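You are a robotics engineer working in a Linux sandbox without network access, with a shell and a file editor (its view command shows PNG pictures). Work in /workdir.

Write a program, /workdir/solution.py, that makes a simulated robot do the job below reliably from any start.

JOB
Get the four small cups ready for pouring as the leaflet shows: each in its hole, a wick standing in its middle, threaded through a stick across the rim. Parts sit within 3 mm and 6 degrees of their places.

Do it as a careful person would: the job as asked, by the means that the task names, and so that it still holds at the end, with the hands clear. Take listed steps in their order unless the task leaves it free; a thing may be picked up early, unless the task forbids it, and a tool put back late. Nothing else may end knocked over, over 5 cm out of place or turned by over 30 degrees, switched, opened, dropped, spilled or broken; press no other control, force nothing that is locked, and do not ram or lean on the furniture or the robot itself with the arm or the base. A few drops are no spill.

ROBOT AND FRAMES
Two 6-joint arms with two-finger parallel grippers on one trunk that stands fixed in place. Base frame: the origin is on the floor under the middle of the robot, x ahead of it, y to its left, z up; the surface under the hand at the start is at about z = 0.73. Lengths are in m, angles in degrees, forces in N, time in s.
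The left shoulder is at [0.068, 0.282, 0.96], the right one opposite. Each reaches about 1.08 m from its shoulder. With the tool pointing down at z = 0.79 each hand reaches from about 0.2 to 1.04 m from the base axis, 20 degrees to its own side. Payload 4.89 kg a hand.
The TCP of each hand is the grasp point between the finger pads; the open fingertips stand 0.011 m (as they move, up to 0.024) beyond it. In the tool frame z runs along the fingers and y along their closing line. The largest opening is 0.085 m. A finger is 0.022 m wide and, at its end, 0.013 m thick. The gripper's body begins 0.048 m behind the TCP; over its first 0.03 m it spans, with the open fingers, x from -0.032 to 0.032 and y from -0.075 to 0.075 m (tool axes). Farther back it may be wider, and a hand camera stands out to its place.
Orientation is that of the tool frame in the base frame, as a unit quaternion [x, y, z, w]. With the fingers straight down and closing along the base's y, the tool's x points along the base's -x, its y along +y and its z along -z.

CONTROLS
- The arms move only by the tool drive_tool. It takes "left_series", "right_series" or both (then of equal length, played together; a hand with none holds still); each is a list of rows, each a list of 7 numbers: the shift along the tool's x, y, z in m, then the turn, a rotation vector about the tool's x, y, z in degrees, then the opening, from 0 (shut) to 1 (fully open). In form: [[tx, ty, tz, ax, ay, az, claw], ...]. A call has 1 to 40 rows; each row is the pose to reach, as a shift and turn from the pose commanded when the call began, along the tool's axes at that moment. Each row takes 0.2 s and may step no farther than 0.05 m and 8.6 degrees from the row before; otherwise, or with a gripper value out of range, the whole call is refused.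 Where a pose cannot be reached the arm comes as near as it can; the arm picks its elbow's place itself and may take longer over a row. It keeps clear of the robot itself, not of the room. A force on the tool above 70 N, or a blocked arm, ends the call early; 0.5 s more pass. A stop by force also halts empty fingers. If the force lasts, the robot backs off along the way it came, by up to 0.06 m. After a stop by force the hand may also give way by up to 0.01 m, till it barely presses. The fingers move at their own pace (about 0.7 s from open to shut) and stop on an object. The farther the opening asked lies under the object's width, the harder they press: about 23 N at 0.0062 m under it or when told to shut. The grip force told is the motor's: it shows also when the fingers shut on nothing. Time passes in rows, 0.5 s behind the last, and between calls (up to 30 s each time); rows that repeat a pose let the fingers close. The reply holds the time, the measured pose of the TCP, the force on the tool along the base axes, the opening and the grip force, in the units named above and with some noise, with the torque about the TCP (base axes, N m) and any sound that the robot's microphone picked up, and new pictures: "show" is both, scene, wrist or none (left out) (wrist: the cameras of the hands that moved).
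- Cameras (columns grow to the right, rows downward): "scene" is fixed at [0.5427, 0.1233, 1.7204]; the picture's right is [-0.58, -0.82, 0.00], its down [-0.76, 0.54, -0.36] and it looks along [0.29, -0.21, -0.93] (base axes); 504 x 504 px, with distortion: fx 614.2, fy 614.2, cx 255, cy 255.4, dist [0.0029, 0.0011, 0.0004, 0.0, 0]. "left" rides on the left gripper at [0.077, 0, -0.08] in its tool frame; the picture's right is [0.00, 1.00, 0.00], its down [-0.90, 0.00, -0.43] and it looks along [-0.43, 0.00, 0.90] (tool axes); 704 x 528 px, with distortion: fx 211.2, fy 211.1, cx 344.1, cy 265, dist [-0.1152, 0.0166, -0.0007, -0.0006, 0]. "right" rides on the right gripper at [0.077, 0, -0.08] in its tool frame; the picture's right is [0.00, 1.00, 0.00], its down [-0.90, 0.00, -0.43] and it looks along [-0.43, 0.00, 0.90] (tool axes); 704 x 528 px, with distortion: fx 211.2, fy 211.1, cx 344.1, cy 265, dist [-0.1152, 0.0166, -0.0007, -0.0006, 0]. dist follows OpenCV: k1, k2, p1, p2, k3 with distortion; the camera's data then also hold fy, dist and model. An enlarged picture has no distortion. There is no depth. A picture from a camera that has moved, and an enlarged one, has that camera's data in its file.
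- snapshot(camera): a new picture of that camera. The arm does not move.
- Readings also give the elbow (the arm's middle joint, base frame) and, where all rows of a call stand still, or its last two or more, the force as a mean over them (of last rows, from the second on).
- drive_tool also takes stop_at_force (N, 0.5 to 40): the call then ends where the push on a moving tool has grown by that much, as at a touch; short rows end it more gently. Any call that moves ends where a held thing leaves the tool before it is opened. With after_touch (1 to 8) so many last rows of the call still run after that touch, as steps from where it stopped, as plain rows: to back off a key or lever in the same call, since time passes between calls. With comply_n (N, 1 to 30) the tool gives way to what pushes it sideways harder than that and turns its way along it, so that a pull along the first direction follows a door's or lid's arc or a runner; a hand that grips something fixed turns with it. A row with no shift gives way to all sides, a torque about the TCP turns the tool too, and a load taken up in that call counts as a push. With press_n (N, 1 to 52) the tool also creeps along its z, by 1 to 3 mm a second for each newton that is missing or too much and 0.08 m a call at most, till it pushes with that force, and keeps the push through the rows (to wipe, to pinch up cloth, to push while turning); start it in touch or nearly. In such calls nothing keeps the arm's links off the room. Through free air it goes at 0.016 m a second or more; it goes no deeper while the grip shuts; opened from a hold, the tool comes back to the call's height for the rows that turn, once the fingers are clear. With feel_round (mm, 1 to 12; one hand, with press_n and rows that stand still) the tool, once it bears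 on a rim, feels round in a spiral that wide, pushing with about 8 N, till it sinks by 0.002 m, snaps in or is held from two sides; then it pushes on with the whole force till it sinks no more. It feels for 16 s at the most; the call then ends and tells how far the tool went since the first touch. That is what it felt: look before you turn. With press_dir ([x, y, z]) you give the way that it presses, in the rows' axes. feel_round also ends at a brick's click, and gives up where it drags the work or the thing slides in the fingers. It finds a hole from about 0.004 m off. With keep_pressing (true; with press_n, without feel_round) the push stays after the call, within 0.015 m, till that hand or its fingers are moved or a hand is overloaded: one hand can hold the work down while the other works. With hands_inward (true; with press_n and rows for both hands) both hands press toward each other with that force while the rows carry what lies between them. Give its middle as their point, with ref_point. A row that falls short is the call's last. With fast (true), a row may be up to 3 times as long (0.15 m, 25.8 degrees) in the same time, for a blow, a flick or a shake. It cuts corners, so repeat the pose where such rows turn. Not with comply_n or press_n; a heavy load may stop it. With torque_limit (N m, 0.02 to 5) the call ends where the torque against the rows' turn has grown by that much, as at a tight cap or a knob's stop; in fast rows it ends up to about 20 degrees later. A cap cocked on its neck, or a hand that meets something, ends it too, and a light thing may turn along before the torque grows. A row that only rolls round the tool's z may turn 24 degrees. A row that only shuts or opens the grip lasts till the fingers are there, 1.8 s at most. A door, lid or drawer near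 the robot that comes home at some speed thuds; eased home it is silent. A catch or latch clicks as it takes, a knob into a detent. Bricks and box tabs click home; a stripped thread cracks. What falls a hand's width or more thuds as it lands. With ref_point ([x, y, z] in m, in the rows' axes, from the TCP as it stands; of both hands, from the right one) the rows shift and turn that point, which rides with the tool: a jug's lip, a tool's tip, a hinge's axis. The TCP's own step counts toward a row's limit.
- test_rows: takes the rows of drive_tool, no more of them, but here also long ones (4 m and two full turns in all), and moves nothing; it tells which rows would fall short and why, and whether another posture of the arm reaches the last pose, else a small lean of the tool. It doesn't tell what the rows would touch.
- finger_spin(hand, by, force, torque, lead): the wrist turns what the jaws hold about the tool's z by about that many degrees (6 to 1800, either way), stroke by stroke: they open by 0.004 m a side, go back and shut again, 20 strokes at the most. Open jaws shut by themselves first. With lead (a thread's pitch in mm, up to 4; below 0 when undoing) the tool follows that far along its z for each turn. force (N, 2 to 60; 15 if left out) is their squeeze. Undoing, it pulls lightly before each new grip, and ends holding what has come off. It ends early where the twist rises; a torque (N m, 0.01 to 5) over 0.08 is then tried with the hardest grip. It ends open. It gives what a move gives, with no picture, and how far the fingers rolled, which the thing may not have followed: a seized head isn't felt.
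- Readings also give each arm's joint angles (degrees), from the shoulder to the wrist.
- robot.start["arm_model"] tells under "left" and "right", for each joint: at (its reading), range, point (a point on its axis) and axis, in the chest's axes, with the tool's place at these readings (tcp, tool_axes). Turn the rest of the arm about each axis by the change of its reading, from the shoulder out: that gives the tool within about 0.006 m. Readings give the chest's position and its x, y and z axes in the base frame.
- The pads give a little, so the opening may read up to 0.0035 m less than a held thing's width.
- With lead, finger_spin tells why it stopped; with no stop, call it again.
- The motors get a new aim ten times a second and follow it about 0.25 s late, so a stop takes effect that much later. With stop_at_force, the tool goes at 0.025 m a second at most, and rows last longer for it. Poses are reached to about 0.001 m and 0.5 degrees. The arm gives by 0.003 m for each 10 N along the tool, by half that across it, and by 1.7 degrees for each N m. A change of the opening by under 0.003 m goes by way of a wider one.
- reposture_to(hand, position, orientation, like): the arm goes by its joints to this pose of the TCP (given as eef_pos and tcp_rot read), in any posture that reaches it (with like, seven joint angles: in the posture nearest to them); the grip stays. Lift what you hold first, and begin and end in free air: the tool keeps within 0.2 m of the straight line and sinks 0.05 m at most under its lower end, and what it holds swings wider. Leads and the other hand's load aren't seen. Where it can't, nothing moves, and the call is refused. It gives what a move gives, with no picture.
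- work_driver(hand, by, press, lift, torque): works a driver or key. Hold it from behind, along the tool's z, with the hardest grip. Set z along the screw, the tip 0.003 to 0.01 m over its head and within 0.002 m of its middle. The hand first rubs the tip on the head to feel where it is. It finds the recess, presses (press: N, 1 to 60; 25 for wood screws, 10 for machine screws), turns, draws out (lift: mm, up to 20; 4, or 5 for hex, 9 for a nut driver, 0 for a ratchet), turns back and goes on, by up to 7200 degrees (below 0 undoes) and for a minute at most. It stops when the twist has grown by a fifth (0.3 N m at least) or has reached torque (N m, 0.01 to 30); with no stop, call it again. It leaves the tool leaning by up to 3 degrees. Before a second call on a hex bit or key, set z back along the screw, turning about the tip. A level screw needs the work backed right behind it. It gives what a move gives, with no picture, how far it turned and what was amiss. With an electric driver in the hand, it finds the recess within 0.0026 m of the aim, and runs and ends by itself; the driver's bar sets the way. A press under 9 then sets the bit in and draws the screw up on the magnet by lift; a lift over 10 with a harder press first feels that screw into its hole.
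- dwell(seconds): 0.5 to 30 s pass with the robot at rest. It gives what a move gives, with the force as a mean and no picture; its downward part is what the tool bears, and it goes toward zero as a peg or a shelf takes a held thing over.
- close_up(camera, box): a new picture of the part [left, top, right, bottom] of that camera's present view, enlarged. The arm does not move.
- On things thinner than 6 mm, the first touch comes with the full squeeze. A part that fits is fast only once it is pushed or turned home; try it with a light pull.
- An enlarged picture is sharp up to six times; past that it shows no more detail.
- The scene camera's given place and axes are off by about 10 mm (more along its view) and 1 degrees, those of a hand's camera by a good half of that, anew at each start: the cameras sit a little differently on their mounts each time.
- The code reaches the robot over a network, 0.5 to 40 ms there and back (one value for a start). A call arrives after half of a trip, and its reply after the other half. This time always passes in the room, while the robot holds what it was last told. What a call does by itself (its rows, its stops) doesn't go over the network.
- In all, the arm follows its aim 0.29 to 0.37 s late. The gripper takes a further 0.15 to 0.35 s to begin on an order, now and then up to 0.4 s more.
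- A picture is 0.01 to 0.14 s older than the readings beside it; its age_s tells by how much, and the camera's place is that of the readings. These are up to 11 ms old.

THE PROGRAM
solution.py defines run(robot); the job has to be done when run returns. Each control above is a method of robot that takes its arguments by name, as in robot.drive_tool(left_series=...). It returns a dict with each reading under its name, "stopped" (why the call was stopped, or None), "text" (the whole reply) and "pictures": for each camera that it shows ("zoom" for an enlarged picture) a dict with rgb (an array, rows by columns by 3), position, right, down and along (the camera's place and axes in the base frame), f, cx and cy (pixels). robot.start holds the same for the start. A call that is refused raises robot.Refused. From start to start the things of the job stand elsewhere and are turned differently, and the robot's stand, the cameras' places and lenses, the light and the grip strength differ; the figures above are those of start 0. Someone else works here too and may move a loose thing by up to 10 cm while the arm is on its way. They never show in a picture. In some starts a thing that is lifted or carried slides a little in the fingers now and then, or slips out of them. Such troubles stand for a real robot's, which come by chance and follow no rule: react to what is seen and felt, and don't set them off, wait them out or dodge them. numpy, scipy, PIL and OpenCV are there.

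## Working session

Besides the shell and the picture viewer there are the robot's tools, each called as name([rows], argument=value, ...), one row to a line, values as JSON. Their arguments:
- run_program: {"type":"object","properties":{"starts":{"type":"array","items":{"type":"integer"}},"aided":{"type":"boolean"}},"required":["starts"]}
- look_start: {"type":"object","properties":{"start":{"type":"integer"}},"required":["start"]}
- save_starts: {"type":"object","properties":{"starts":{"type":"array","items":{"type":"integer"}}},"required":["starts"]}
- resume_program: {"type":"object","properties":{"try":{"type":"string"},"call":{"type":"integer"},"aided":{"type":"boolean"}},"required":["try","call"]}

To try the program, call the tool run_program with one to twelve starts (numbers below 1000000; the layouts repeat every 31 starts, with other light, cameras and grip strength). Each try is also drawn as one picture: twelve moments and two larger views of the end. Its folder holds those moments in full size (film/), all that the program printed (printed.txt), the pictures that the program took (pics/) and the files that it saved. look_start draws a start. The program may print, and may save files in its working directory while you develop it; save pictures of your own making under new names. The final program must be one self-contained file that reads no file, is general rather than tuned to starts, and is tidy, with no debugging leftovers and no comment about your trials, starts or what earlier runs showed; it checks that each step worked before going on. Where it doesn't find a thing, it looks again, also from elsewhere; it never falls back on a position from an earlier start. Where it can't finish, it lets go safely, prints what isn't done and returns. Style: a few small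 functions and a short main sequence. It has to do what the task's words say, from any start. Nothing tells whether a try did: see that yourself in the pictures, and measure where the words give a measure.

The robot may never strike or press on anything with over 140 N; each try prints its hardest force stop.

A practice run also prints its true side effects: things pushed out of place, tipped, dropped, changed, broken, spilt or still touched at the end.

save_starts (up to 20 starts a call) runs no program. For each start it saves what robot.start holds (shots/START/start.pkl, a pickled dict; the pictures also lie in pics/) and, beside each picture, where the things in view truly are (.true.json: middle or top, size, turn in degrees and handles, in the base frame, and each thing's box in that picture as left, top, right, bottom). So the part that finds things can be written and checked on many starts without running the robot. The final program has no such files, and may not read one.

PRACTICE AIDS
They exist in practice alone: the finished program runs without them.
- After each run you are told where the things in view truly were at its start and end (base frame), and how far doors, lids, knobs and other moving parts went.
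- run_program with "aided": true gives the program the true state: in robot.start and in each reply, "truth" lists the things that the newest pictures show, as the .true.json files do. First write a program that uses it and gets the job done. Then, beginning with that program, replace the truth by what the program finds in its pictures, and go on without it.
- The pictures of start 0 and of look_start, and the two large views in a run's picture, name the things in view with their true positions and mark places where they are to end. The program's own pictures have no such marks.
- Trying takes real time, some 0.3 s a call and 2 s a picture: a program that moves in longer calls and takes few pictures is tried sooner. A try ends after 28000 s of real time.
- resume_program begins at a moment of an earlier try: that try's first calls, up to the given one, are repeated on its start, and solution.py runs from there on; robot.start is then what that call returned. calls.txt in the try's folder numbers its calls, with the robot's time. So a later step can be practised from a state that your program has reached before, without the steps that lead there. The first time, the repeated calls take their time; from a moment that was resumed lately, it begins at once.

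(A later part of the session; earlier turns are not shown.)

View /workdir/v/a.png

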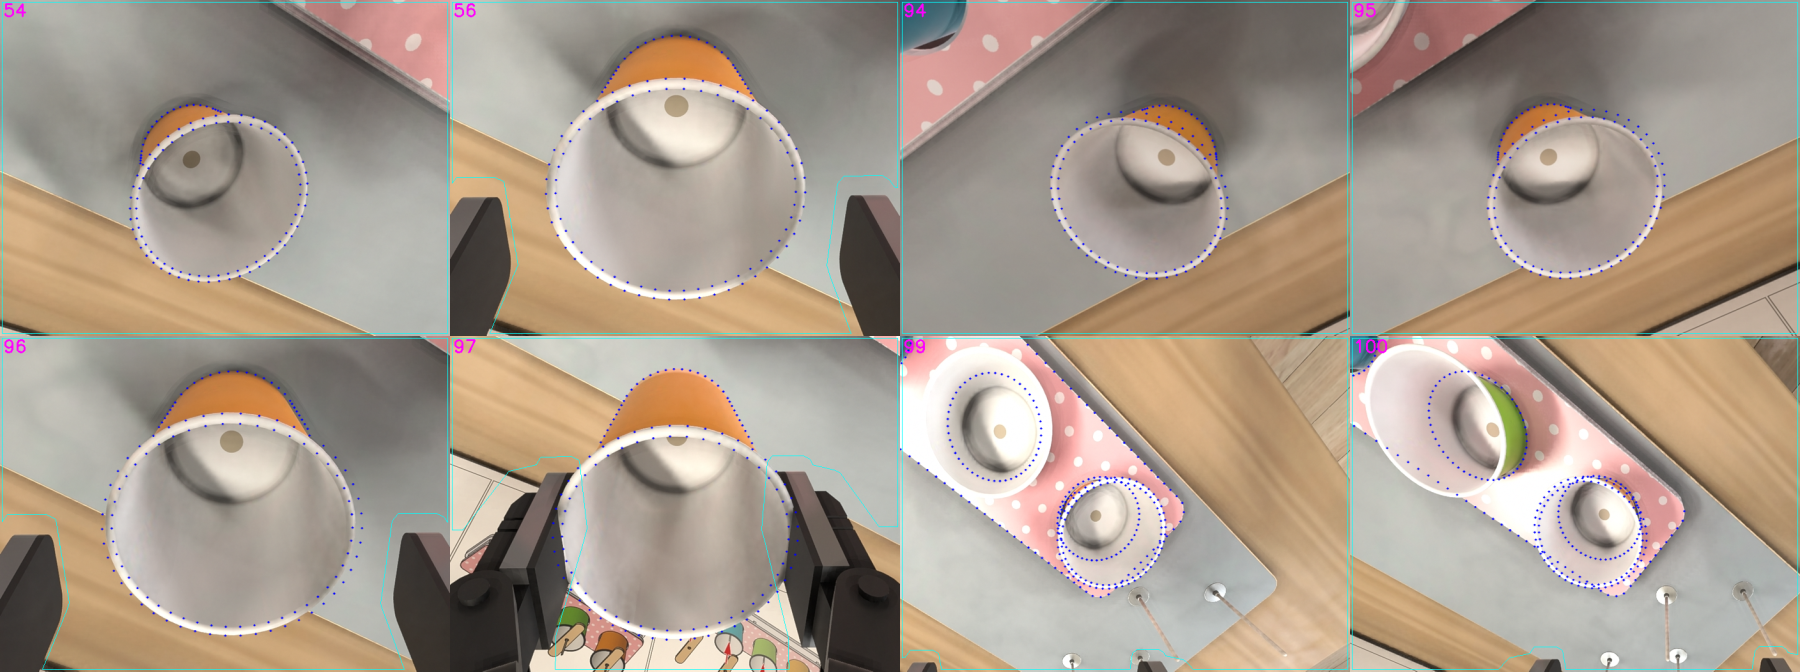

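```bash
cd /workdir && wc -l src/*.py && cat src/10_base.py src/20_view.py
```

```text
  276 src/10_base.py
  209 src/20_view.py
  272 src/30_things.py
   95 src/40_find.py
  261 src/50_bench.py
  157 src/60_plan.py
  196 src/70_do.py
 1466 total
"""Get four paper cups ready for pouring: cups into the holder, a wick into each, a stick over each wick.

Lengths are in metres, angles in degrees, and a pose is a 4 x 4 matrix in the base frame.
"""
import copy
import functools
import itertools
from collections import namedtuple

import cv2
import numpy as np
from scipy.spatial.transform import Rotation

UP = np.array([0.0, 0.0, 1.0])


class Setback(Exception):
    """A step did not work out."""


# ---------------------------------------------------------------- geometry

def shift(x=0.0, y=0.0, z=0.0):
    pose = np.eye(4)
    pose[:3, 3] = x, y, z
    return pose


def turn(x=0.0, y=0.0, z=0.0):
    """The pose that turns by a rotation vector."""
    pose = np.eye(4)
    pose[:3, :3] = cv2.Rodrigues(np.radians([x, y, z]))[0]
    return pose


def rotation_vector(pose):
    return Rotation.from_matrix(pose[:3, :3]).as_rotvec(degrees=True)


def inverse(pose):
    return np.linalg.inv(pose)


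def apply(pose, points):
    return points @ pose[:3, :3].T + pose[:3, 3]


def placed(pose, position):
    """The same orientation at another position."""
    return shift(*(position - pose[:3, 3])) @ pose


def nudged(pose, change):
    """A pose shifted by change[:3] and turned about its origin by change[3:] radians, in base axes."""
    return placed(turn(*np.degrees(change[3:])) @ pose, pose[:3, 3] + change[:3])


def difference(pose, other):
    """The change that nudges another pose into a pose."""
    return np.r_[(pose - other)[:3, 3], np.radians(rotation_vector(pose @ inverse(other)))]


def unit(vectors):
    return vectors / (np.linalg.norm(vectors, axis=-1, keepdims=True) + 1e-12)


def angle_between(a, b):
    return np.degrees(np.arccos(np.clip(unit(a) @ unit(b), -1, 1)))


def heading(vector):
    return np.degrees(np.arctan2(vector[1], vector[0]))


def wrapped(angle, period=360):
    return (angle + period / 2) % period - period / 2


def apart(a, b):
    """The level distance between two poses."""
    return np.linalg.norm(a[:2, 3] - b[:2, 3])


def ring(radius, z=0.0, count=48):
    """Points on a level circle about the z axis, and the outward direction at each."""
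    angles = (np.arange(count) + 0.5) * 2 * np.pi / count
    outward = np.c_[np.cos(angles), np.sin(angles), np.zeros(count)]
    return radius * outward + z * UP, outward


def block(half_x, half_y, low, high):
    """The corners of a box about the z axis."""
    return np.array(list(itertools.product((-half_x, half_x), (-half_y, half_y), (low, high))))


# ---------------------------------------------------------------- the arms

FULL_OPENING = 0.085
POINTING_DOWN = turn(y=180)
CAMERA_MOUNT = shift(0.077, 0, -0.08) @ turn(z=90) @ turn(x=-25.5)
SHOULDERS = {"left": np.array([0.06, 0.42, 0.96]), "right": np.array([0.06, -0.42, 0.96])}
TOOL_LENGTH, WRIST_OFFSET, WRIST_LINK, LONGEST_STRETCH, DEEPEST_DIP = 0.242, 0.134, 0.1, 0.806, 0.05


def tool_frame(yaw=0.0, pitch=0.0):
    """Fingers down with the camera behind them, facing along yaw and swung forward by pitch."""
    return turn(z=yaw) @ POINTING_DOWN @ turn(y=-pitch)


def yaw_and_lean(pose):
    """Split a tool's orientation into its yaw and the lean that follows, as a rotation vector."""
    axis = -pose[:3, 2]
    lean = unit(np.cross(UP, axis)) * angle_between(UP, axis)
    return heading(-(turn(*-lean) @ pose)[:3, 0]), lean


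def straight_way(start, goal, step):
    """Tool poses along a straight line; the yaw never passes round behind the wrist."""
    (yaw0, lean0), (yaw1, lean1) = yaw_and_lean(start), yaw_and_lean(goal)
    travel, swing = goal[:3, 3] - start[:3, 3], np.hypot(yaw1 - yaw0, np.linalg.norm(lean1 - lean0))
    count = int(max(np.linalg.norm(travel) / step, swing / 7.5)) + 1
    return [placed(turn(*(lean0 + t * (lean1 - lean0))) @ tool_frame(yaw0 + t * (yaw1 - yaw0)),
                   start[:3, 3] + t * travel) for t in np.arange(1, count + 1) / count]


def way_out(tool):
    """The most upward direction in which open fingers slide off what lies between them."""
    return unit(UP - tool[2, 1] * tool[:3, 1])


def fingertip(width):
    """How far the fingertips stand beyond the TCP at an opening."""
    return np.sqrt(0.0575 ** 2 - (width / 2 - 0.0057) ** 2) - 0.033


def finger_parts(width):
    """The fingers and their links as wedges of eight corners each, in the tool frame."""
    gap, tip = width / 2, fingertip(width)
    slices = [(tip, 0.011, gap, gap + 0.008), (tip - 0.004, 0.011, gap, gap + 0.008),
              (tip - 0.007, 0.011, gap, gap + 0.014), (tip - 0.036, 0.011, gap, gap + 0.016),
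              (tip - 0.041, 0.02, gap, gap + 0.033), (-0.05, 0.02, gap, 0.075)]
    return [np.array([[x, side * y, z] for z, half, inner, outer in pair
                      for x in (-half, half) for y in (inner, outer)])
            for side in (-1, 1) for pair in zip(slices, slices[1:])]


def skin(corners, spacing):
    """Points all over the faces of a wedge or box of eight corners."""
    points = corners.reshape(2, 2, 2, 3)
    for axis in range(3):
        count = int(np.linalg.norm(np.diff(points, axis=axis), axis=-1).max() / spacing) + 2
        points = np.linspace(points.take(0, axis), points.take(1, axis), count, axis=axis)
    on_face = np.ones(points.shape[:3], bool)
    on_face[1:-1, 1:-1, 1:-1] = False
    return points[on_face]


GRIPPER_BODY = np.r_[skin(block(0.036, 0.078, -0.08, -0.047), 0.02), skin(block(0.045, 0.045, -0.17, -0.08), 0.045),
                     skin(block(0.04, 0.03, -0.12, -0.062) + [0.068, 0, 0], 0.02),
                     skin(block(0.06, 0.06, -0.3, -0.17), 0.065)]


@functools.cache
def gripper_points(width):
    fingers = [skin(part, 0.0058 if part[:, 2].min() > -0.03 else 0.02) for part in finger_parts(width)]
    return np.unique(np.concatenate([*fingers, GRIPPER_BODY]).round(5), axis=0)


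class Hand:
    """One arm with its gripper and its camera."""

    def __init__(self, robot, side):
        self.robot, self.side, self.sign = robot, side, np.sign(SHOULDERS[side][1])
        self.reply = robot.start
        self.commanded = self.pose
        self.lens = robot.start["pictures"][side]
        self.asked_width = min(self.width, FULL_OPENING)
        self.mount_error, self.calibrated = np.eye(4), False
        self.place_errors = []
        self.load, self.load_in_tool, self.grip = None, None, None

    @property
    def width(self):
        return self.reply[self.side + "_width"]

    @property
    def pinches(self):
        """Whether something keeps the fingers from closing."""
        return (self.width > self.asked_width + 0.0012
                or self.asked_width > 0 and self.reply[self.side + "_gripper_force"] > 0.6)

    @property
    def pose(self):
        rotation = Rotation.from_quat(self.reply[self.side + "_tcp_rot"]).as_rotvec(degrees=True)
        return shift(*self.reply[self.side + "_eef_pos"]) @ turn(*rotation)

    @property
    def outline(self):
        """Points on the gripper and on what it holds, in the tool frame."""
        points = gripper_points(round(self.asked_width, 3))
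        return points if self.load is None else np.r_[points, apply(self.load_in_tool, self.load.hull)]

    def facing(self, position):
        """The yaw in which the arm points at a position."""
        return heading(position - SHOULDERS[self.side])

    def reaches(self, pose):
        wrist = pose[:3, 3] - TOOL_LENGTH * pose[:3, 2] - SHOULDERS[self.side]
        aside = np.arcsin(min(1.0, WRIST_OFFSET / np.hypot(*wrist[:2]))) * self.sign
        swing = np.arctan2(wrist[1], wrist[0]) + aside
        ahead, across = np.array([np.cos(swing), np.sin(swing), 0]), np.array([-np.sin(swing), np.cos(swing), 0])
        link = unit(np.cross(pose[:3, 2], across))
        forearm_end = wrist - WRIST_LINK * link
        return (0.3 < np.hypot(forearm_end @ ahead, forearm_end[2]) < LONGEST_STRETCH and forearm_end[2] > -DEEPEST_DIP
                and angle_between(link, -pose[:3, 0]) < 150 and abs(yaw_and_lean(pose)[0]) < 165)

    def drive(self, poses, width=None, **options):
        """Play tool poses as rows, and tell whether they were stopped early.

        Rows count from the commanded pose. The joints' friction leaves each reading a little off it, so its
        estimate follows the readings only in part, unless the arm has set it anew.
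        """
        if width is not None:
            self.asked_width = width
        back, claw = inverse(self.commanded), float(np.clip(self.asked_width / FULL_OPENING, 0, 1))
        rows = [[*(back @ pose)[:3, 3].tolist(), *rotation_vector(back @ pose).tolist(), claw] for pose in poses]
        try:
            self.reply = self.robot.drive_tool(**{self.side + "_series": rows}, **options)
        except self.robot.Refused as refusal:
            raise Setback(f"a move of the {self.side} hand was refused: {refusal}") from None
        miss = difference(self.pose, poses[-1])
        anew = self.reply["stopped"] or "press_n" in options or np.linalg.norm(miss[:3]) > 0.004
        self.commanded = self.pose if anew else nudged(poses[-1], miss / 4)
        return bool(self.reply["stopped"])

    def follow(self, goals, step, width=None, **options):
        """Go through the goals in turn and come to rest at the last; tell whether a stop came first."""
        legs = zip((self.commanded, *goals), goals)
        way = [pose for start, goal in legs for pose in straight_way(start, goal, step)]
        parts = [way[first:first + 38] for first in range(0, len(way), 38)]
        return any(self.drive(rows + rows[-1:] * 2, width, **options) for rows in parts)

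    def move(self, *goals, width=None):
        if self.follow(goals, 0.045, width):
            raise Setback(f"the {self.side} hand was stopped: {self.reply['stopped']}")

    def feel_towards(self, goal, step=0.004):
        """Go slowly to a goal, and tell whether a touch ended the way."""
        return self.follow([goal], step, stop_at_force=2.0)

    def settle(self, goal, point, tolerance):
        """Come down to a goal afresh until a point that rides on the tool is well over its place."""
        for _ in range(6):
            if apart(self.pose @ point, goal @ point) < tolerance:
                break
            self.move(shift(z=0.002) @ goal, goal)

    def set_width(self, width):
        self.drive([self.commanded] * 3, width)

    def photograph(self, points):
        """An enlarged picture from the hand's camera that takes in the points."""
        seen = apply(inverse(self.pose @ CAMERA_MOUNT @ self.mount_error), points)
        seen[:, 2] = np.maximum(seen[:, 2], 0.02)
        lens, size = self.lens, np.array(self.lens["rgb"].shape[1::-1])
        matrix = np.array([[lens["f"], 0, lens["cx"]], [0, lens.get("fy", lens["f"]), lens["cy"]], [0, 0, 1]])
        pixels = cv2.projectPoints(seen, np.zeros(3), np.zeros(3), matrix, lens.get("dist"))[0][:, 0]
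        middle = np.clip((pixels.min(0) + pixels.max(0)) / 2, size / 8, size * 7 / 8)
        half = np.maximum(np.ptp(pixels, axis=0) / 2, size / 12)
        box = np.r_[np.maximum(middle - half, 0), np.minimum(middle + half, size)]
        picture = self.robot.close_up(camera=self.side, box=[int(v) for v in box])["pictures"]["zoom"]
        axes = Rotation.from_matrix(np.c_[picture["right"], picture["down"], picture["along"]])
        camera = shift(*picture["position"]) @ turn(*axes.as_rotvec(degrees=True))
        self.place_errors.append((camera @ inverse(CAMERA_MOUNT) - self.pose)[:3, 3])
        camera = shift(*-np.median(self.place_errors, axis=0)) @ camera
        return View(picture, self, camera @ inverse(CAMERA_MOUNT))


# ---------------------------------------------------------------- pictures

class View:
    """An undistorted picture from a hand's camera, with the tool's pose at that moment."""

    def __init__(self, picture, hand, tool):
        self.hand, self.tool = hand, tool
        self.focal, self.centre = picture["f"], np.array([picture["cx"], picture["cy"]])
        rgb = picture["rgb"].astype(np.float32)
        self.image = cv2.GaussianBlur(rgb / np.float32(np.percentile(rgb, 70) + 1), (0, 0), 0.7)
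        self.hidden_below = np.full(rgb.shape[:2], np.inf, np.float32)
        self.hidden_below[3:-3, 3:-3] = 0
        for part in finger_parts(hand.width):
            self.hide(apply(tool, part), 0.001 if hand.calibrated else 0.008)

    @property
    def camera(self):
        return self.tool @ CAMERA_MOUNT @ self.hand.mount_error

    @property
    def eye(self):
        return self.camera[:3, 3]

    @property
    def clear(self):
        return np.uint8(self.hidden_below == 0)

    def pixels(self, points):
        seen = apply(inverse(self.camera), points)
        return seen[..., :2] / np.maximum(seen[..., 2:], 0.01) * self.focal + self.centre

    def pixel_size(self, points):
        return apply(inverse(self.camera), points)[..., 2] / self.focal

    def outline(self, points):
        return cv2.convexHull(np.clip(self.pixels(points), -5000, 5000).round().astype(np.int32))

    def hide(self, corners, margin, window=None):
        """Leave out of account what a convex body covers below its top, but for a window in it."""
        grown = (corners[:, None] + block(margin, margin, -margin, margin)).reshape(-1, 3)
        cover = cv2.fillConvexPoly(np.zeros_like(self.hidden_below), self.outline(grown), corners[:, 2].max())
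        if window is not None:
            cv2.fillConvexPoly(cover, self.outline(window), 0)
        self.hidden_below = np.maximum(self.hidden_below, cover)

    def sees(self, points):
        column, row = np.clip(self.pixels(points).round(), 0, np.array(self.image.shape[1::-1]) - 1).astype(int).T
        return points[:, 2] > self.hidden_below[row, column]

    def colours(self, pixels):
        """The colours at a two-dimensional array of pixels."""
        found = cv2.remap(self.image, pixels.astype(np.float32), None, cv2.INTER_LINEAR,
                          borderMode=cv2.BORDER_REPLICATE)
        return found.reshape(*pixels.shape[:2], -1)

    def onto_level(self, points, z):
        """Where the lines of sight through points meet a level plane."""
        sight = points - self.eye
        return self.eye + sight * (z - self.eye[2]) / sight[..., 2:]

    def with_image(self, image):
        other = copy.copy(self)
        other.image = image
        return other


def saturated(contrast):
    return contrast ** 2 / (contrast ** 2 + 0.06 ** 2)


def find_edges(view, thing, pose, reach):
    """Look across each edge of a thing for the picture's edge, about as far as reach.

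    A thing's tint asks for edges whose inside holds more of that colour mix; without one, any edge will do.
    Gives the points, their normals, the offsets found, the edges' strengths and the pixel size.
    """
    points, normals = thing.edges(apply(inverse(pose), view.eye))
    points, normals = apply(pose, points), normals @ pose[:3, :3].T
    seen = view.sees(points)
    points, normals = points[seen], normals[seen]
    if not len(points):
        return points, normals, np.zeros(0), np.zeros(0), np.zeros(0)
    pixel = view.pixel_size(points)
    steps, reach = np.linspace(-3, 3, 37), np.maximum(reach, pixel)
    middle = view.pixels(points)[:, None]
    across = (view.pixels(points + 1e-4 * normals)[:, None] - middle) / 1e-4
    line = middle + across * (reach[:, None] * steps)[..., None]
    span = across * np.maximum(1.1 * pixel, reach / 8)[:, None, None]
    inner, outer = view.colours(line - span), view.colours(line + span)
    if thing.tint is None:
        contrast = np.linalg.norm(inner - outer, axis=2) / np.sqrt(3)
    else:
        contrast = np.maximum((inner - outer) @ np.array(thing.tint), 0)
    contrast = contrast / (0.3 + 0.7 * inner.mean(axis=(1, 2)))[:, None]
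    before, here, after = contrast[:, :-2], contrast[:, 1:-1], contrast[:, 2:]
    strength = saturated(here) * (here >= before) * (here >= after)
    best = np.arange(len(points)), np.argmax(strength * np.exp(-steps[1:-1] ** 2 / 2), axis=1)
    between = (before - after)[best] / np.minimum(2 * (before + after - 2 * here)[best], -1e-6)
    offsets = (steps[1:-1][best[1]] + np.clip(between, -0.5, 0.5) / 6) * reach
    return points, normals, offsets, strength[best], pixel


def robust_step(rows, offsets, strengths, pixel, reach, prior, slack):
    """The change that explains the offsets best, heeding no stray ones; slack ties it to a prior."""
    change = np.zeros(rows.shape[1])
    scale, hold = np.maximum(reach / 2, pixel / 2), 1 / np.square(slack)
    for _ in range(4):
        weights = strengths / (1 + ((offsets - rows @ change) / scale) ** 2) / (2 * np.maximum(reach / 2, pixel)) ** 2
        change = np.linalg.solve(rows.T * weights @ rows + np.diag(hold), rows.T * weights @ offsets + hold * prior)
    return change


def motion_rows(points, normals, pivot):
    """How a small shift and a small turn about a pivot move edges along their normals."""
    return np.c_[normals, np.cross(points - pivot, normals)]


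FREE = (0.02, 0.02, 0.02, 0.3, 0.3, 0.3)
LEVEL = (0.02, 0.02, 1e-6, 1e-6, 1e-6, 0.3)
STANDING = (0.01, 0.01, 0.002, 0.1, 0.1, 0.01)
UPRIGHT = (0.01, 0.01, 1e-4, 0.002, 0.002, 0.01)


def fit(thing, pose, views, reach, finest=0.0003, slack=FREE):
    """Draw a pose onto the edges in the views, looking ever less far for them."""
    total = np.zeros(6)
    for distance in np.geomspace(reach, finest, 4 + int(2 * np.log2(reach / finest))):
        found = [find_edges(view, thing, pose, distance) for view in views]
        points, normals, offsets, strengths, pixel = map(np.concatenate, zip(*found))
        change = robust_step(motion_rows(points, normals, pose[:3, 3]), offsets, strengths, pixel,
                             distance, -total, slack)
        pose, total = nudged(pose, change), total + change
    return pose


def support(thing, pose, views):
    """The share of a thing's edges in view that the pictures bear out."""
    found = [find_edges(view, thing, pose, 0.0005) for view in views]
    _, _, offsets, strengths, pixel = map(np.concatenate, zip(*found))
    return np.sum(strengths * np.exp(-(offsets / np.maximum(0.0006, pixel)) ** 2)) / max(len(offsets), 40)


class Area:
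    """A level grid of cells about a centre; rows run along x and columns along y."""

    def __init__(self, centre, half, step):
        self.centre, self.half, self.step = np.array(centre), half, step
        self.corner = self.centre - [*half, 0]
        self.shape = [int(2 * length / step) + 1 for length in half]

    def raised(self, rise, step=0.002):
        return Area(self.centre + rise * UP, self.half, step)

    def resample(self, view, image, rise=0.0):
        """An image of a view as seen from straight above, with zeros where the view shows nothing."""
        lens = np.array([[view.focal, 0, view.centre[0]], [0, view.focal, view.centre[1]], [0, 0, 1]])
        cells = np.c_[[0, self.step, 0, 0], [self.step, 0, 0, 0], [*self.corner + rise * UP, 1]]
        return cv2.warpPerspective(image, lens @ inverse(view.camera)[:3] @ cells, self.shape[::-1],
                                   flags=cv2.INTER_LINEAR | cv2.WARP_INVERSE_MAP)

    def peaks(self, scores, count, spacing):
        """The cells and positions of the highest scores, no two nearer than spacing."""
        scores, found, gap = scores.copy(), [], int(spacing / self.step)
        for _ in range(count):
            row, column = np.unravel_index(np.argmax(scores), scores.shape)
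            found.append(((row, column), self.corner + self.step * np.array([row, column, 0])))
            scores[max(row - gap, 0):row + gap + 1, max(column - gap, 0):column + gap + 1] = -np.inf
        return found


def match_outline(view, thing, area, yaws, count):
    """The likeliest level poses of a thing, from sliding its outline over the view as seen from above."""
    plan = cv2.GaussianBlur(area.resample(view, view.image @ np.float32(thing.tint)), (0, 0), 1.2)
    slopes = np.stack(np.gradient(plan)) * cv2.erode(area.resample(view, view.clear), np.ones((9, 9)))
    slopes /= np.linalg.norm(slopes, axis=0) + 0.012
    maps = []
    for yaw in yaws:
        pose = shift(*area.centre) @ turn(z=yaw)
        points, normals = thing.edges(apply(inverse(pose), view.eye))
        on_plan = view.onto_level(apply(pose, points), area.centre[2])
        inward = unit(view.onto_level(apply(pose, points - 1e-4 * normals), area.centre[2]) - on_plan)
        cells = np.round((on_plan - area.centre)[:, :2] / area.step).astype(int)
        size = np.abs(cells).max(axis=0)
        kernels = np.zeros((2, *(2 * size + 1)), np.float32)
        for axis in (0, 1):
            np.add.at(kernels[axis], tuple((cells + size).T), inward[:, axis] / len(cells))
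        maps.append(sum(cv2.filter2D(slopes[axis], -1, kernels[axis], borderType=cv2.BORDER_CONSTANT)
                        for axis in (0, 1)))
    best = np.argmax(maps, axis=0)
    return [shift(*position) @ turn(z=yaws[best[cell]])
            for cell, position in area.peaks(np.max(maps, axis=0), count, 0.02)]


def calibrate(hand, holder, views, doubt=0.008):
    """Find how the hand's camera really sits on its mount, from views of the holder's holes."""
    pose, total = holder.pose, np.zeros(12)
    slack = (0.02, 0.02, 0.02, 1e-6, 1e-6, 0.1, 0.01, 0.01, 0.01, 0.02, 0.02, 0.02)
    for reach in np.geomspace(doubt, 0.0003, 14):
        found = []
        for view in views:
            points, normals, *rest = find_edges(view, holder, pose, reach)
            of_camera = motion_rows(points, normals, view.eye) @ np.kron(np.eye(2), view.camera[:3, :3])
            found.append((np.c_[motion_rows(points, normals, pose[:3, 3]), -of_camera], *rest))
        change = robust_step(*map(np.concatenate, zip(*found)), reach, -total, slack)
        pose, total = nudged(pose, change[:6]), total + change
        hand.mount_error = hand.mount_error @ nudged(np.eye(4), change[6:])
    return pose
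```

```bash
cd /workdir && cat src/30_things.py src/40_find.py
```

```text
# ---------------------------------------------------------------- the things

def rim_edges(points, outward, eye):
    """Level edges, with their normals across the line of sight."""
    normals = unit(np.cross(points - eye, np.cross(UP, outward)))
    return points, normals * np.sign(eye[2] - points[:, 2:])


def tube_edges(points, tangents, radius, eye):
    """Both flanks of a round tube."""
    normals = unit(np.cross(points - eye, tangents))
    return np.r_[points + radius * normals, points - radius * normals], np.r_[normals, -normals]


def rounded_outline(half_x, half_y, radius, z, spacing):
    """Points along a level rectangle with round corners, and the outward direction at each."""
    corners, outward = ring(radius, z, 4 * max(int(radius / spacing * 1.6), 1))
    parts = [(corners + np.sign(outward) * [half_x - radius, half_y - radius, 0], outward)]
    for (x, y), length, out in (((1, 0), half_y, half_x), ((0, 1), half_x, half_y)):
        along = np.arange(radius - length + spacing / 2, length - radius, spacing)[:, None]
        for normal in np.array([[x, y, 0.0], [-x, -y, 0.0]]):
            parts.append((along * [y, x, 0] + out * normal + z * UP, np.ones_like(along) * normal))
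    return joined(*parts)


def joined(*parts):
    return tuple(map(np.concatenate, zip(*parts)))


def chosen(part, keep):
    return part[0][keep], part[1][keep]


def faces(part, eye):
    """Which points of an outline have their outer side towards the eye."""
    return np.sum((eye - part[0]) * part[1], axis=1) > 0


def outside(excess):
    """The signed distance to a solid, given how far points exceed each of its half sizes."""
    return np.linalg.norm(np.maximum(excess, 0), axis=-1) + np.minimum(excess.max(axis=-1), 0)


def box_distance(points, half_x, half_y, low, high):
    return outside(np.abs(points - UP * (low + high) / 2) - [half_x, half_y, (high - low) / 2])


def cone_distance(points, low_radius, high_radius, height):
    radius = np.interp(points[:, 2], [0, height], [low_radius, high_radius])
    return outside(np.c_[np.hypot(*points[:, :2].T) - radius, np.abs(points[:, 2] - height / 2) - height / 2])


Grip = namedtuple("Grip", "tool opening squeeze cost")
ALL_ROUND = [turn(z=angle) for angle in range(0, 360, 15)]


def both_ways(*angles):
    return sorted({sign * angle for angle in angles for sign in (1, -1)}, key=abs)


def pivot(height, angle):
    """A turn about the closing line of fingers that hold a thing at a height."""
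    return shift(z=height) @ turn(y=angle) @ shift(z=-height)


class Thing:
    """A rigid thing. In its own frame it has edges(eye), distance(points) and points on its hull.

    A loose thing also has grips, the spins that leave it looking the same, the attitudes in which it rests,
    the jolts by which it may have shifted, and the heights over its place (stops) at which it is looked at,
    at which it is aimed for the last time, and down to which it is lowered.
    """
    tint, slack, held_slack = None, FREE, (0.01, 0.01, 0.01, 0.1, 0.1, 0.1)
    doubtful, plain, jolts = 0.4, 0.62, [np.eye(4)]

    def __init__(self, pose=None):
        self.pose, self.examined = pose, False

    @property
    def position(self):
        return self.pose[:3, 3]

    @property
    def body(self):
        return apply(self.pose, self.hull)

    @property
    def middle(self):
        return self.body.mean(axis=0)

    def clearance(self, points):
        return self.distance((points - self.position) @ self.pose[:3, :3])

    def overlaps(self, points):
        """Whether it shares any ground with the hull of some points, as seen from above."""
        hulls = [cv2.convexHull(np.float32(1000 * corners[:, :2])) for corners in (self.body, points)]
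        return cv2.intersectConvexConvex(*hulls)[0] > 0


class Holder(Thing):
    """The origin is the middle of its top; the row of holes runs along y."""
    name, tint, slack = "holder", (1.0, -0.8, 0.0), LEVEL
    half, height, hole_radius, hole_depth = (0.043, 0.168), 0.028, 0.0271, 0.0199
    holes = [shift(y=0.083 * k) for k in (1.5, 0.5, -0.5, -1.5)]
    hull = block(*half, -height, 0)

    def edges(self, eye):
        border = rounded_outline(*self.half, 0.012, 0, 0.006)
        points, outward = ring(self.hole_radius)
        holes = [(apply(hole, points), -outward) for hole in self.holes]
        return rim_edges(*joined(chosen(border, ~faces(border, eye)), *holes), eye)

    def distance(self, points):
        return box_distance(points, *self.half, -self.height, 0)


class Board(Thing):
    """The origin is the middle of its top; it carries two rails."""
    name, tint = "board", (-1.0, 0.0, 1.0)
    half, height = (0.105, 0.305), 0.009
    rails = [shift(0, -0.213), shift(0, -0.267)]
    rail_size = (0.088, 0.003, 0, 0.012)

    def edges(self, eye):
        return rim_edges(*rounded_outline(self.half[0] - 0.001, self.half[1] - 0.001, 0.012, 0, 0.008), eye)

    def distance(self, points):
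        return np.min([box_distance(points, *self.half, -self.height, 0)]
                      + [box_distance(points - rail[:3, 3], *self.rail_size) for rail in self.rails], axis=0)


class Leaflet(Thing):
    """The origin is the middle of its lower edge; it leans back towards x."""
    name, tint = "leaflet", (-0.3, 0.0, 1.0)
    half_width, length, lean = 0.21, 0.32, turn(y=35)

    def edges(self, eye):
        along, upward = np.linspace(-self.half_width, self.half_width, 50), np.linspace(0, 0.09, 15)
        points = np.r_[np.outer(along, [0, 1, 0]), np.outer(upward, UP) + [0, self.half_width, 0],
                       np.outer(upward, UP) - [0, self.half_width, 0]]
        tangents = np.repeat([[0, -1, 0], [0, 0, -1], [0, 0, 1]], [50, 15, 15], axis=0)
        points = apply(self.lean, points)
        return points, unit(np.cross(points - eye, apply(self.lean, tangents)))

    def distance(self, points):
        points = apply(inverse(self.lean), points) - [0.06, 0, 0]
        return box_distance(points, 0.06, self.half_width, -0.06, self.length)


class Cup(Thing):
    """The origin is the middle of its foot; z points to the mouth."""
    height, foot_radius, wall_radius, rim_radius, bead, floor = 0.062, 0.0225, 0.0287, 0.0297, 0.0011, 0.005
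    hull = np.r_[ring(foot_radius, 0, 16)[0], ring(rim_radius + bead, height, 16)[0]]
    spins, stops, tolerance = ALL_ROUND, (0.03, 0.005, -0.003), 0.0018
    firm_width, narrowing = 0.057, 1.0
    jolts = [pivot(0.062, angle) @ shift(z=slide) for angle in both_ways(0, 10, 22, 40) for slide in both_ways(0, 0.008)]
    attitudes = [np.eye(4)] + [turn(z=yaw) @ turn(y=84) for yaw in range(0, 360, 30)]
    grips = [Grip(shift(z=0.062) @ tool_frame(0, swing), 0.073, 0.052, abs(swing) / 30)
             for swing in both_ways(0, 10, 20, 30)]
    grips += [Grip(shift(z=0.056) @ tool_frame(0, swing), 0.076, 0.051, abs(swing) / 30)
              for swing in both_ways(38, 45, 60, 75, 90, 105, 115)]
    grips += [Grip(shift(z=0.04) @ tool_frame(0, swing), 0.076, 0.049, 5) for swing in both_ways(90, 105, 120, 135)]

    def __init__(self, colour, pose=None):
        super().__init__(pose)
        self.colour, self.name = colour, colour + " cup"

    def outer_wall(self, eye):
        """The wall's two flanks, and which points of a ring lie on the side that is seen."""
        slope = (self.wall_radius - self.foot_radius) / self.height
        spread = np.arccos(np.clip((self.foot_radius + slope * eye[2]) / np.hypot(*eye[:2]), -1, 1))
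        angles = np.repeat(np.arctan2(eye[1], eye[0]) + spread * np.array([-1, 1]), 14)
        outward, z = np.c_[np.cos(angles), np.sin(angles), 0 * angles], np.tile(np.linspace(0.002, 0.056, 14), 2)
        flanks = outward * (self.foot_radius + slope * z[:, None]) + np.outer(z, UP), unit(outward - slope * UP)
        return chosen(flanks, np.full(28, 0.3 < spread < 2.8)), ring(1)[1] @ unit(eye * [1, 1, 0]) > np.cos(spread)

    def through_mouth(self, points, eye):
        """How far from the axis the lines of sight to points pass the mouth."""
        if eye[2] <= self.height:
            return np.full(len(points), np.inf)
        crossing = points + (eye - points) * (self.height - points[:, 2:]) / (eye[2] - points[:, 2:])
        return np.hypot(*crossing[:, :2].T)

    def edges(self, eye):
        flanks, front = self.outer_wall(eye)
        wall = joined(flanks, chosen(rim_edges(*ring(self.foot_radius), eye), front | (eye[2] < 0)))
        points, outward = ring(self.rim_radius, self.height - self.bead)
        rim = tube_edges(points, np.cross(UP, outward), self.bead, eye)
        points, normals = joined(chosen(wall, self.through_mouth(wall[0], eye) > self.rim_radius + 2 * self.bead),
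                                 chosen(rim, np.tile(front | (eye[2] > self.height), 2)))
        return points * [1, self.narrowing, 1], normals

    def distance(self, points):
        return cone_distance(points, self.foot_radius, self.rim_radius + self.bead / 2, self.height)

    @property
    def mouth(self):
        return apply(self.pose, ring(self.rim_radius - self.bead, self.height)[0])


class CupPaint(Cup):
    """The coloured part of a cup alone."""
    tint = (1.0,)

    def edges(self, eye):
        flanks, front = self.outer_wall(eye)
        foot = rim_edges(*ring(self.foot_radius), eye)
        lip = rim_edges(*ring(self.rim_radius, self.height - 2 * self.bead), eye)
        return joined(flanks, chosen((foot[0], foot[1] * -np.sign(foot[1][:, 2:])), front),
                      chosen((lip[0], lip[1] * np.sign(lip[1][:, 2:])), front))


class Wick(Thing):
    """The origin is the middle of its tab's underside; z runs along the stem."""
    name, slack, held_slack = "wick", STANDING, (0.001, 0.001, 0.001, 0.03, 0.03, 0.01)
    length, radius, tab_radius = 0.09, 0.00125, 0.0088
    hull = np.r_[ring(tab_radius, 0, 8)[0], ring(radius, length / 2, 4)[0], ring(radius, length, 4)[0]]
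    spins, stops, tolerance, attitudes = ALL_ROUND, (0.066, 0.004, -0.007), 0.0018, [np.eye(4)]
    jolts = [pivot(0.075, angle) for angle in both_ways(0, 3, 6, 10, 14, 19, 25)]
    grips = [Grip(shift(z=0.09) @ tool_frame(0, swing), 0.018, 0.0, abs(swing) / 30)
             for swing in both_ways(0, 10, 20, 28, 36)]

    def edges(self, eye):
        stem = tube_edges(np.outer(np.linspace(0.008, self.length - 0.002, 36), UP), UP, self.radius, eye)
        sight = unit(self.length * UP - eye)
        onward = np.tile(unit(UP - sight[2] * sight), (4, 1))
        tip = (self.length - self.radius) * UP + self.radius * onward, onward
        return joined(stem, tip, rim_edges(*ring(self.tab_radius, 0.0005, 32), eye))

    def distance(self, points):
        return np.minimum(cone_distance(points, self.radius, self.radius, self.length),
                          cone_distance(points, self.tab_radius, self.tab_radius, 0.001))


def tip_grip(point, swing, opening, squeeze, cost):
    """A grip that brings the lowest part of the fingertips to a point."""
    tool = tool_frame(0, swing)
    lowest = np.array([0.011 * np.sign(swing), 0, fingertip(opening)])
    return Grip(placed(tool, point - apply(tool, lowest)), opening, squeeze, cost)


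class Stick(Thing):
    """The origin is the middle of its hole; x runs along it and z is up."""
    name, plain = "stick", 0.75
    half, thickness, hole_radius = (0.0503, 0.009), 0.003, 0.0026
    hull = np.r_[rounded_outline(*half, half[1], -thickness / 2, 0.005)[0],
                 rounded_outline(*half, half[1], thickness / 2, 0.005)[0]]
    top = rounded_outline(*half, half[1], thickness / 2, 0.0025)
    spins, stops, tolerance = [np.eye(4), turn(z=180)], (0.046, 0.037, 0.0), 0.0024
    jolts = [shift(x=slide) @ turn(y=angle)
             for angle in both_ways(0, 14) for slide in both_ways(0, 0.006, 0.012, 0.018, 0.025)]
    attitudes = [turn(z=yaw) for yaw in (0, 30, -30, 60, -60, 90)]
    grips = [tip_grip(np.array([along, 0, -depth]), swing, opening, 0.012,
                      abs(swing) / 20 + abs(along) / 0.025 + (0.004 - depth) * 100 + (0.028 - opening) * 60)
             for along in both_ways(0, 0.01, 0.02, 0.03, 0.038) for swing in both_ways(0, 8, 16, 24, 32)
             for depth in (0.004, 0.0015) for opening in (0.028, 0.023)]
    presses = [tip_grip(np.array([across, 0, 0.0015]), swing, 0.04, 0.04, 0)
               for swing in both_ways(0, 12, 24) for across in both_ways(0, 0.003, 0.006)]

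    def edges(self, eye):
        points, outward = ring(self.hole_radius, self.thickness / 2, 20)
        return rim_edges(*joined(self.top, (points, -outward)), eye)

    def distance(self, points):
        return box_distance(points, *self.half, -self.thickness / 2, self.thickness / 2)


class LitStick(Stick):
    """A stick that lies in the light, and so is paler than what is round it."""
    tint = (1.0, 0.0, 0.0)


# ---------------------------------------------------------------- finding the things

CUP_HUES = {"orange": (29, 11, 0.64), "green": (84, 19, 0.42), "blue": (192, 22, 0.42), "yellow": (51, 11, 0.45)}


def best_fit(thing, starts, views, reach, enough=1.0, **options):
    """The best supported of the fits from several starts, as (support, pose)."""
    best = 0.0, None
    for start in starts:
        pose = fit(thing, start, views, reach, **options)
        best = max(best, (support(thing, pose, views), pose), key=lambda pair: pair[0])
        if best[0] > enough:
            break
    return best


def coincide(thing, other):
    return type(thing) is type(other) and np.mean(other.clearance(thing.body) < 0.005) > 0.3


def distinct(kind, candidates, least):
    """Things at the well supported poses among (support, pose) pairs; no two fill the same room."""
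    things = []
    for share, pose in sorted(candidates, key=lambda pair: -pair[0]):
        thing = kind(pose)
        if share > least and not any(coincide(thing, other) for other in things):
            things.append(thing)
    return things


def painted(view, colour):
    """The view with an image of how much each pixel looks like the paint of a cup."""
    middle, spread, least = CUP_HUES[colour]
    hue, saturation, value = cv2.split(cv2.cvtColor(view.image, cv2.COLOR_RGB2HSV))
    likeness = np.exp(-((hue - middle) / spread) ** 4) * np.clip((saturation - least) / 0.16 + 0.5, 0, 1)
    return view.with_image(cv2.GaussianBlur(likeness * (value > 0.15), (0, 0), 1.0))


def find_cup(colour, views, area):
    """The cup of a colour, standing or lying, or None."""
    paints, area = [painted(view, colour) for view in views], area.raised(Cup.height / 2)
    plans = [cv2.GaussianBlur(area.resample(view, view.image), (0, 0), 0.012 / area.step) for view in paints]
    attitudes = Cup.attitudes + [turn(y=180)]
    for cell, position in area.peaks(sum(plans), 3, 0.04):
        telling = np.argsort([-plan[cell] for plan in plans])[:5]
        starts = [shift(*position) @ attitude @ shift(z=-Cup.height / 2) for attitude in attitudes]
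        share, pose = best_fit(CupPaint(colour), starts, [paints[k] for k in telling], 0.012, 0.65, finest=0.001)
        if share > 0.35:
            return Cup(colour, fit(Cup(colour), pose, [views[k] for k in telling], 0.001))
    return None


def find_sticks(lookouts, views, area):
    """The sticks that lie on the table, the board or its rails."""
    stick, area, candidates = LitStick(), area.raised(0.012), []
    for view in lookouts:
        for guess in match_outline(view, stick, area, np.arange(-90, 90, 5), 6):
            if any(share > 0.5 and np.linalg.norm(np.subtract(*view.pixels(np.array([pose, guess])[:, :3, 3])))
                   * view.pixel_size(guess[:3, 3]) < 0.008 for share, pose in candidates):
                continue
            starts = [placed(guess, view.onto_level(guess[:3, 3], area.centre[2] + rise) - UP * stick.thickness / 2)
                      for rise in (0.0, -0.009, 0.011)]
            candidates.append(best_fit(stick, starts, views, 0.003, 0.65))
    return distinct(Stick, candidates, 0.55)


def upright_ridges(view, level):
    """An image of how much each pixel looks like part of a thin upright stem that stands on a level."""
    pixels = np.stack(np.meshgrid(*map(np.arange, view.clear.shape[::-1])), axis=-1)
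    sights = np.dstack([(pixels - view.centre) / view.focal, np.ones(view.clear.shape)]) @ view.camera[:3, :3].T
    points = view.eye + sights * (level + Wick.length / 2 - view.eye[2]) / np.minimum(sights[..., 2:], -0.1)
    across = view.pixels(points + 2.2 * Wick.radius * unit(np.cross(sights, UP))) - pixels
    left, right = (view.image - view.colours(pixels + side * across) for side in (-1, 1))
    return np.float32(saturated(np.sqrt(np.maximum(np.mean(left * right, axis=2), 0))) * view.clear)


def find_wicks(views, area):
    """The wicks that stand on the table or the board."""
    wick, rises = Wick(), np.linspace(0.015, Wick.length - 0.003, 16)
    ridges = [upright_ridges(view, area.centre[2]) for view in views]
    shown = sum(np.sqrt(np.mean([area.resample(view, image, rise) for rise in rises], axis=0))
                for view, image in zip(views, ridges))
    looks = sum(area.resample(view, np.float32(view.clear), wick.length / 2) for view in views)
    candidates = [best_fit(wick, [shift(*position + rise * UP) for rise in (Board.height, 0)], views, 0.001, 0.55,
                           slack=(0.01, 0.01, 0.001, 0.03, 0.03, 0.03))
                  for _, position in area.peaks(shown / (looks + 1), 12, 0.012)]
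    return distinct(Wick, candidates, 0.45)


def find_level(thing, lookouts, views, area, reach, slack=LEVEL):
    """The best supported pose of a big thing that stands level in an area, as (support, pose)."""
    starts = [pose for view in lookouts for pose in match_outline(view, thing, area, np.arange(-45, 46, 2), 2)]
    return best_fit(thing, starts, views, reach, slack=slack)
```

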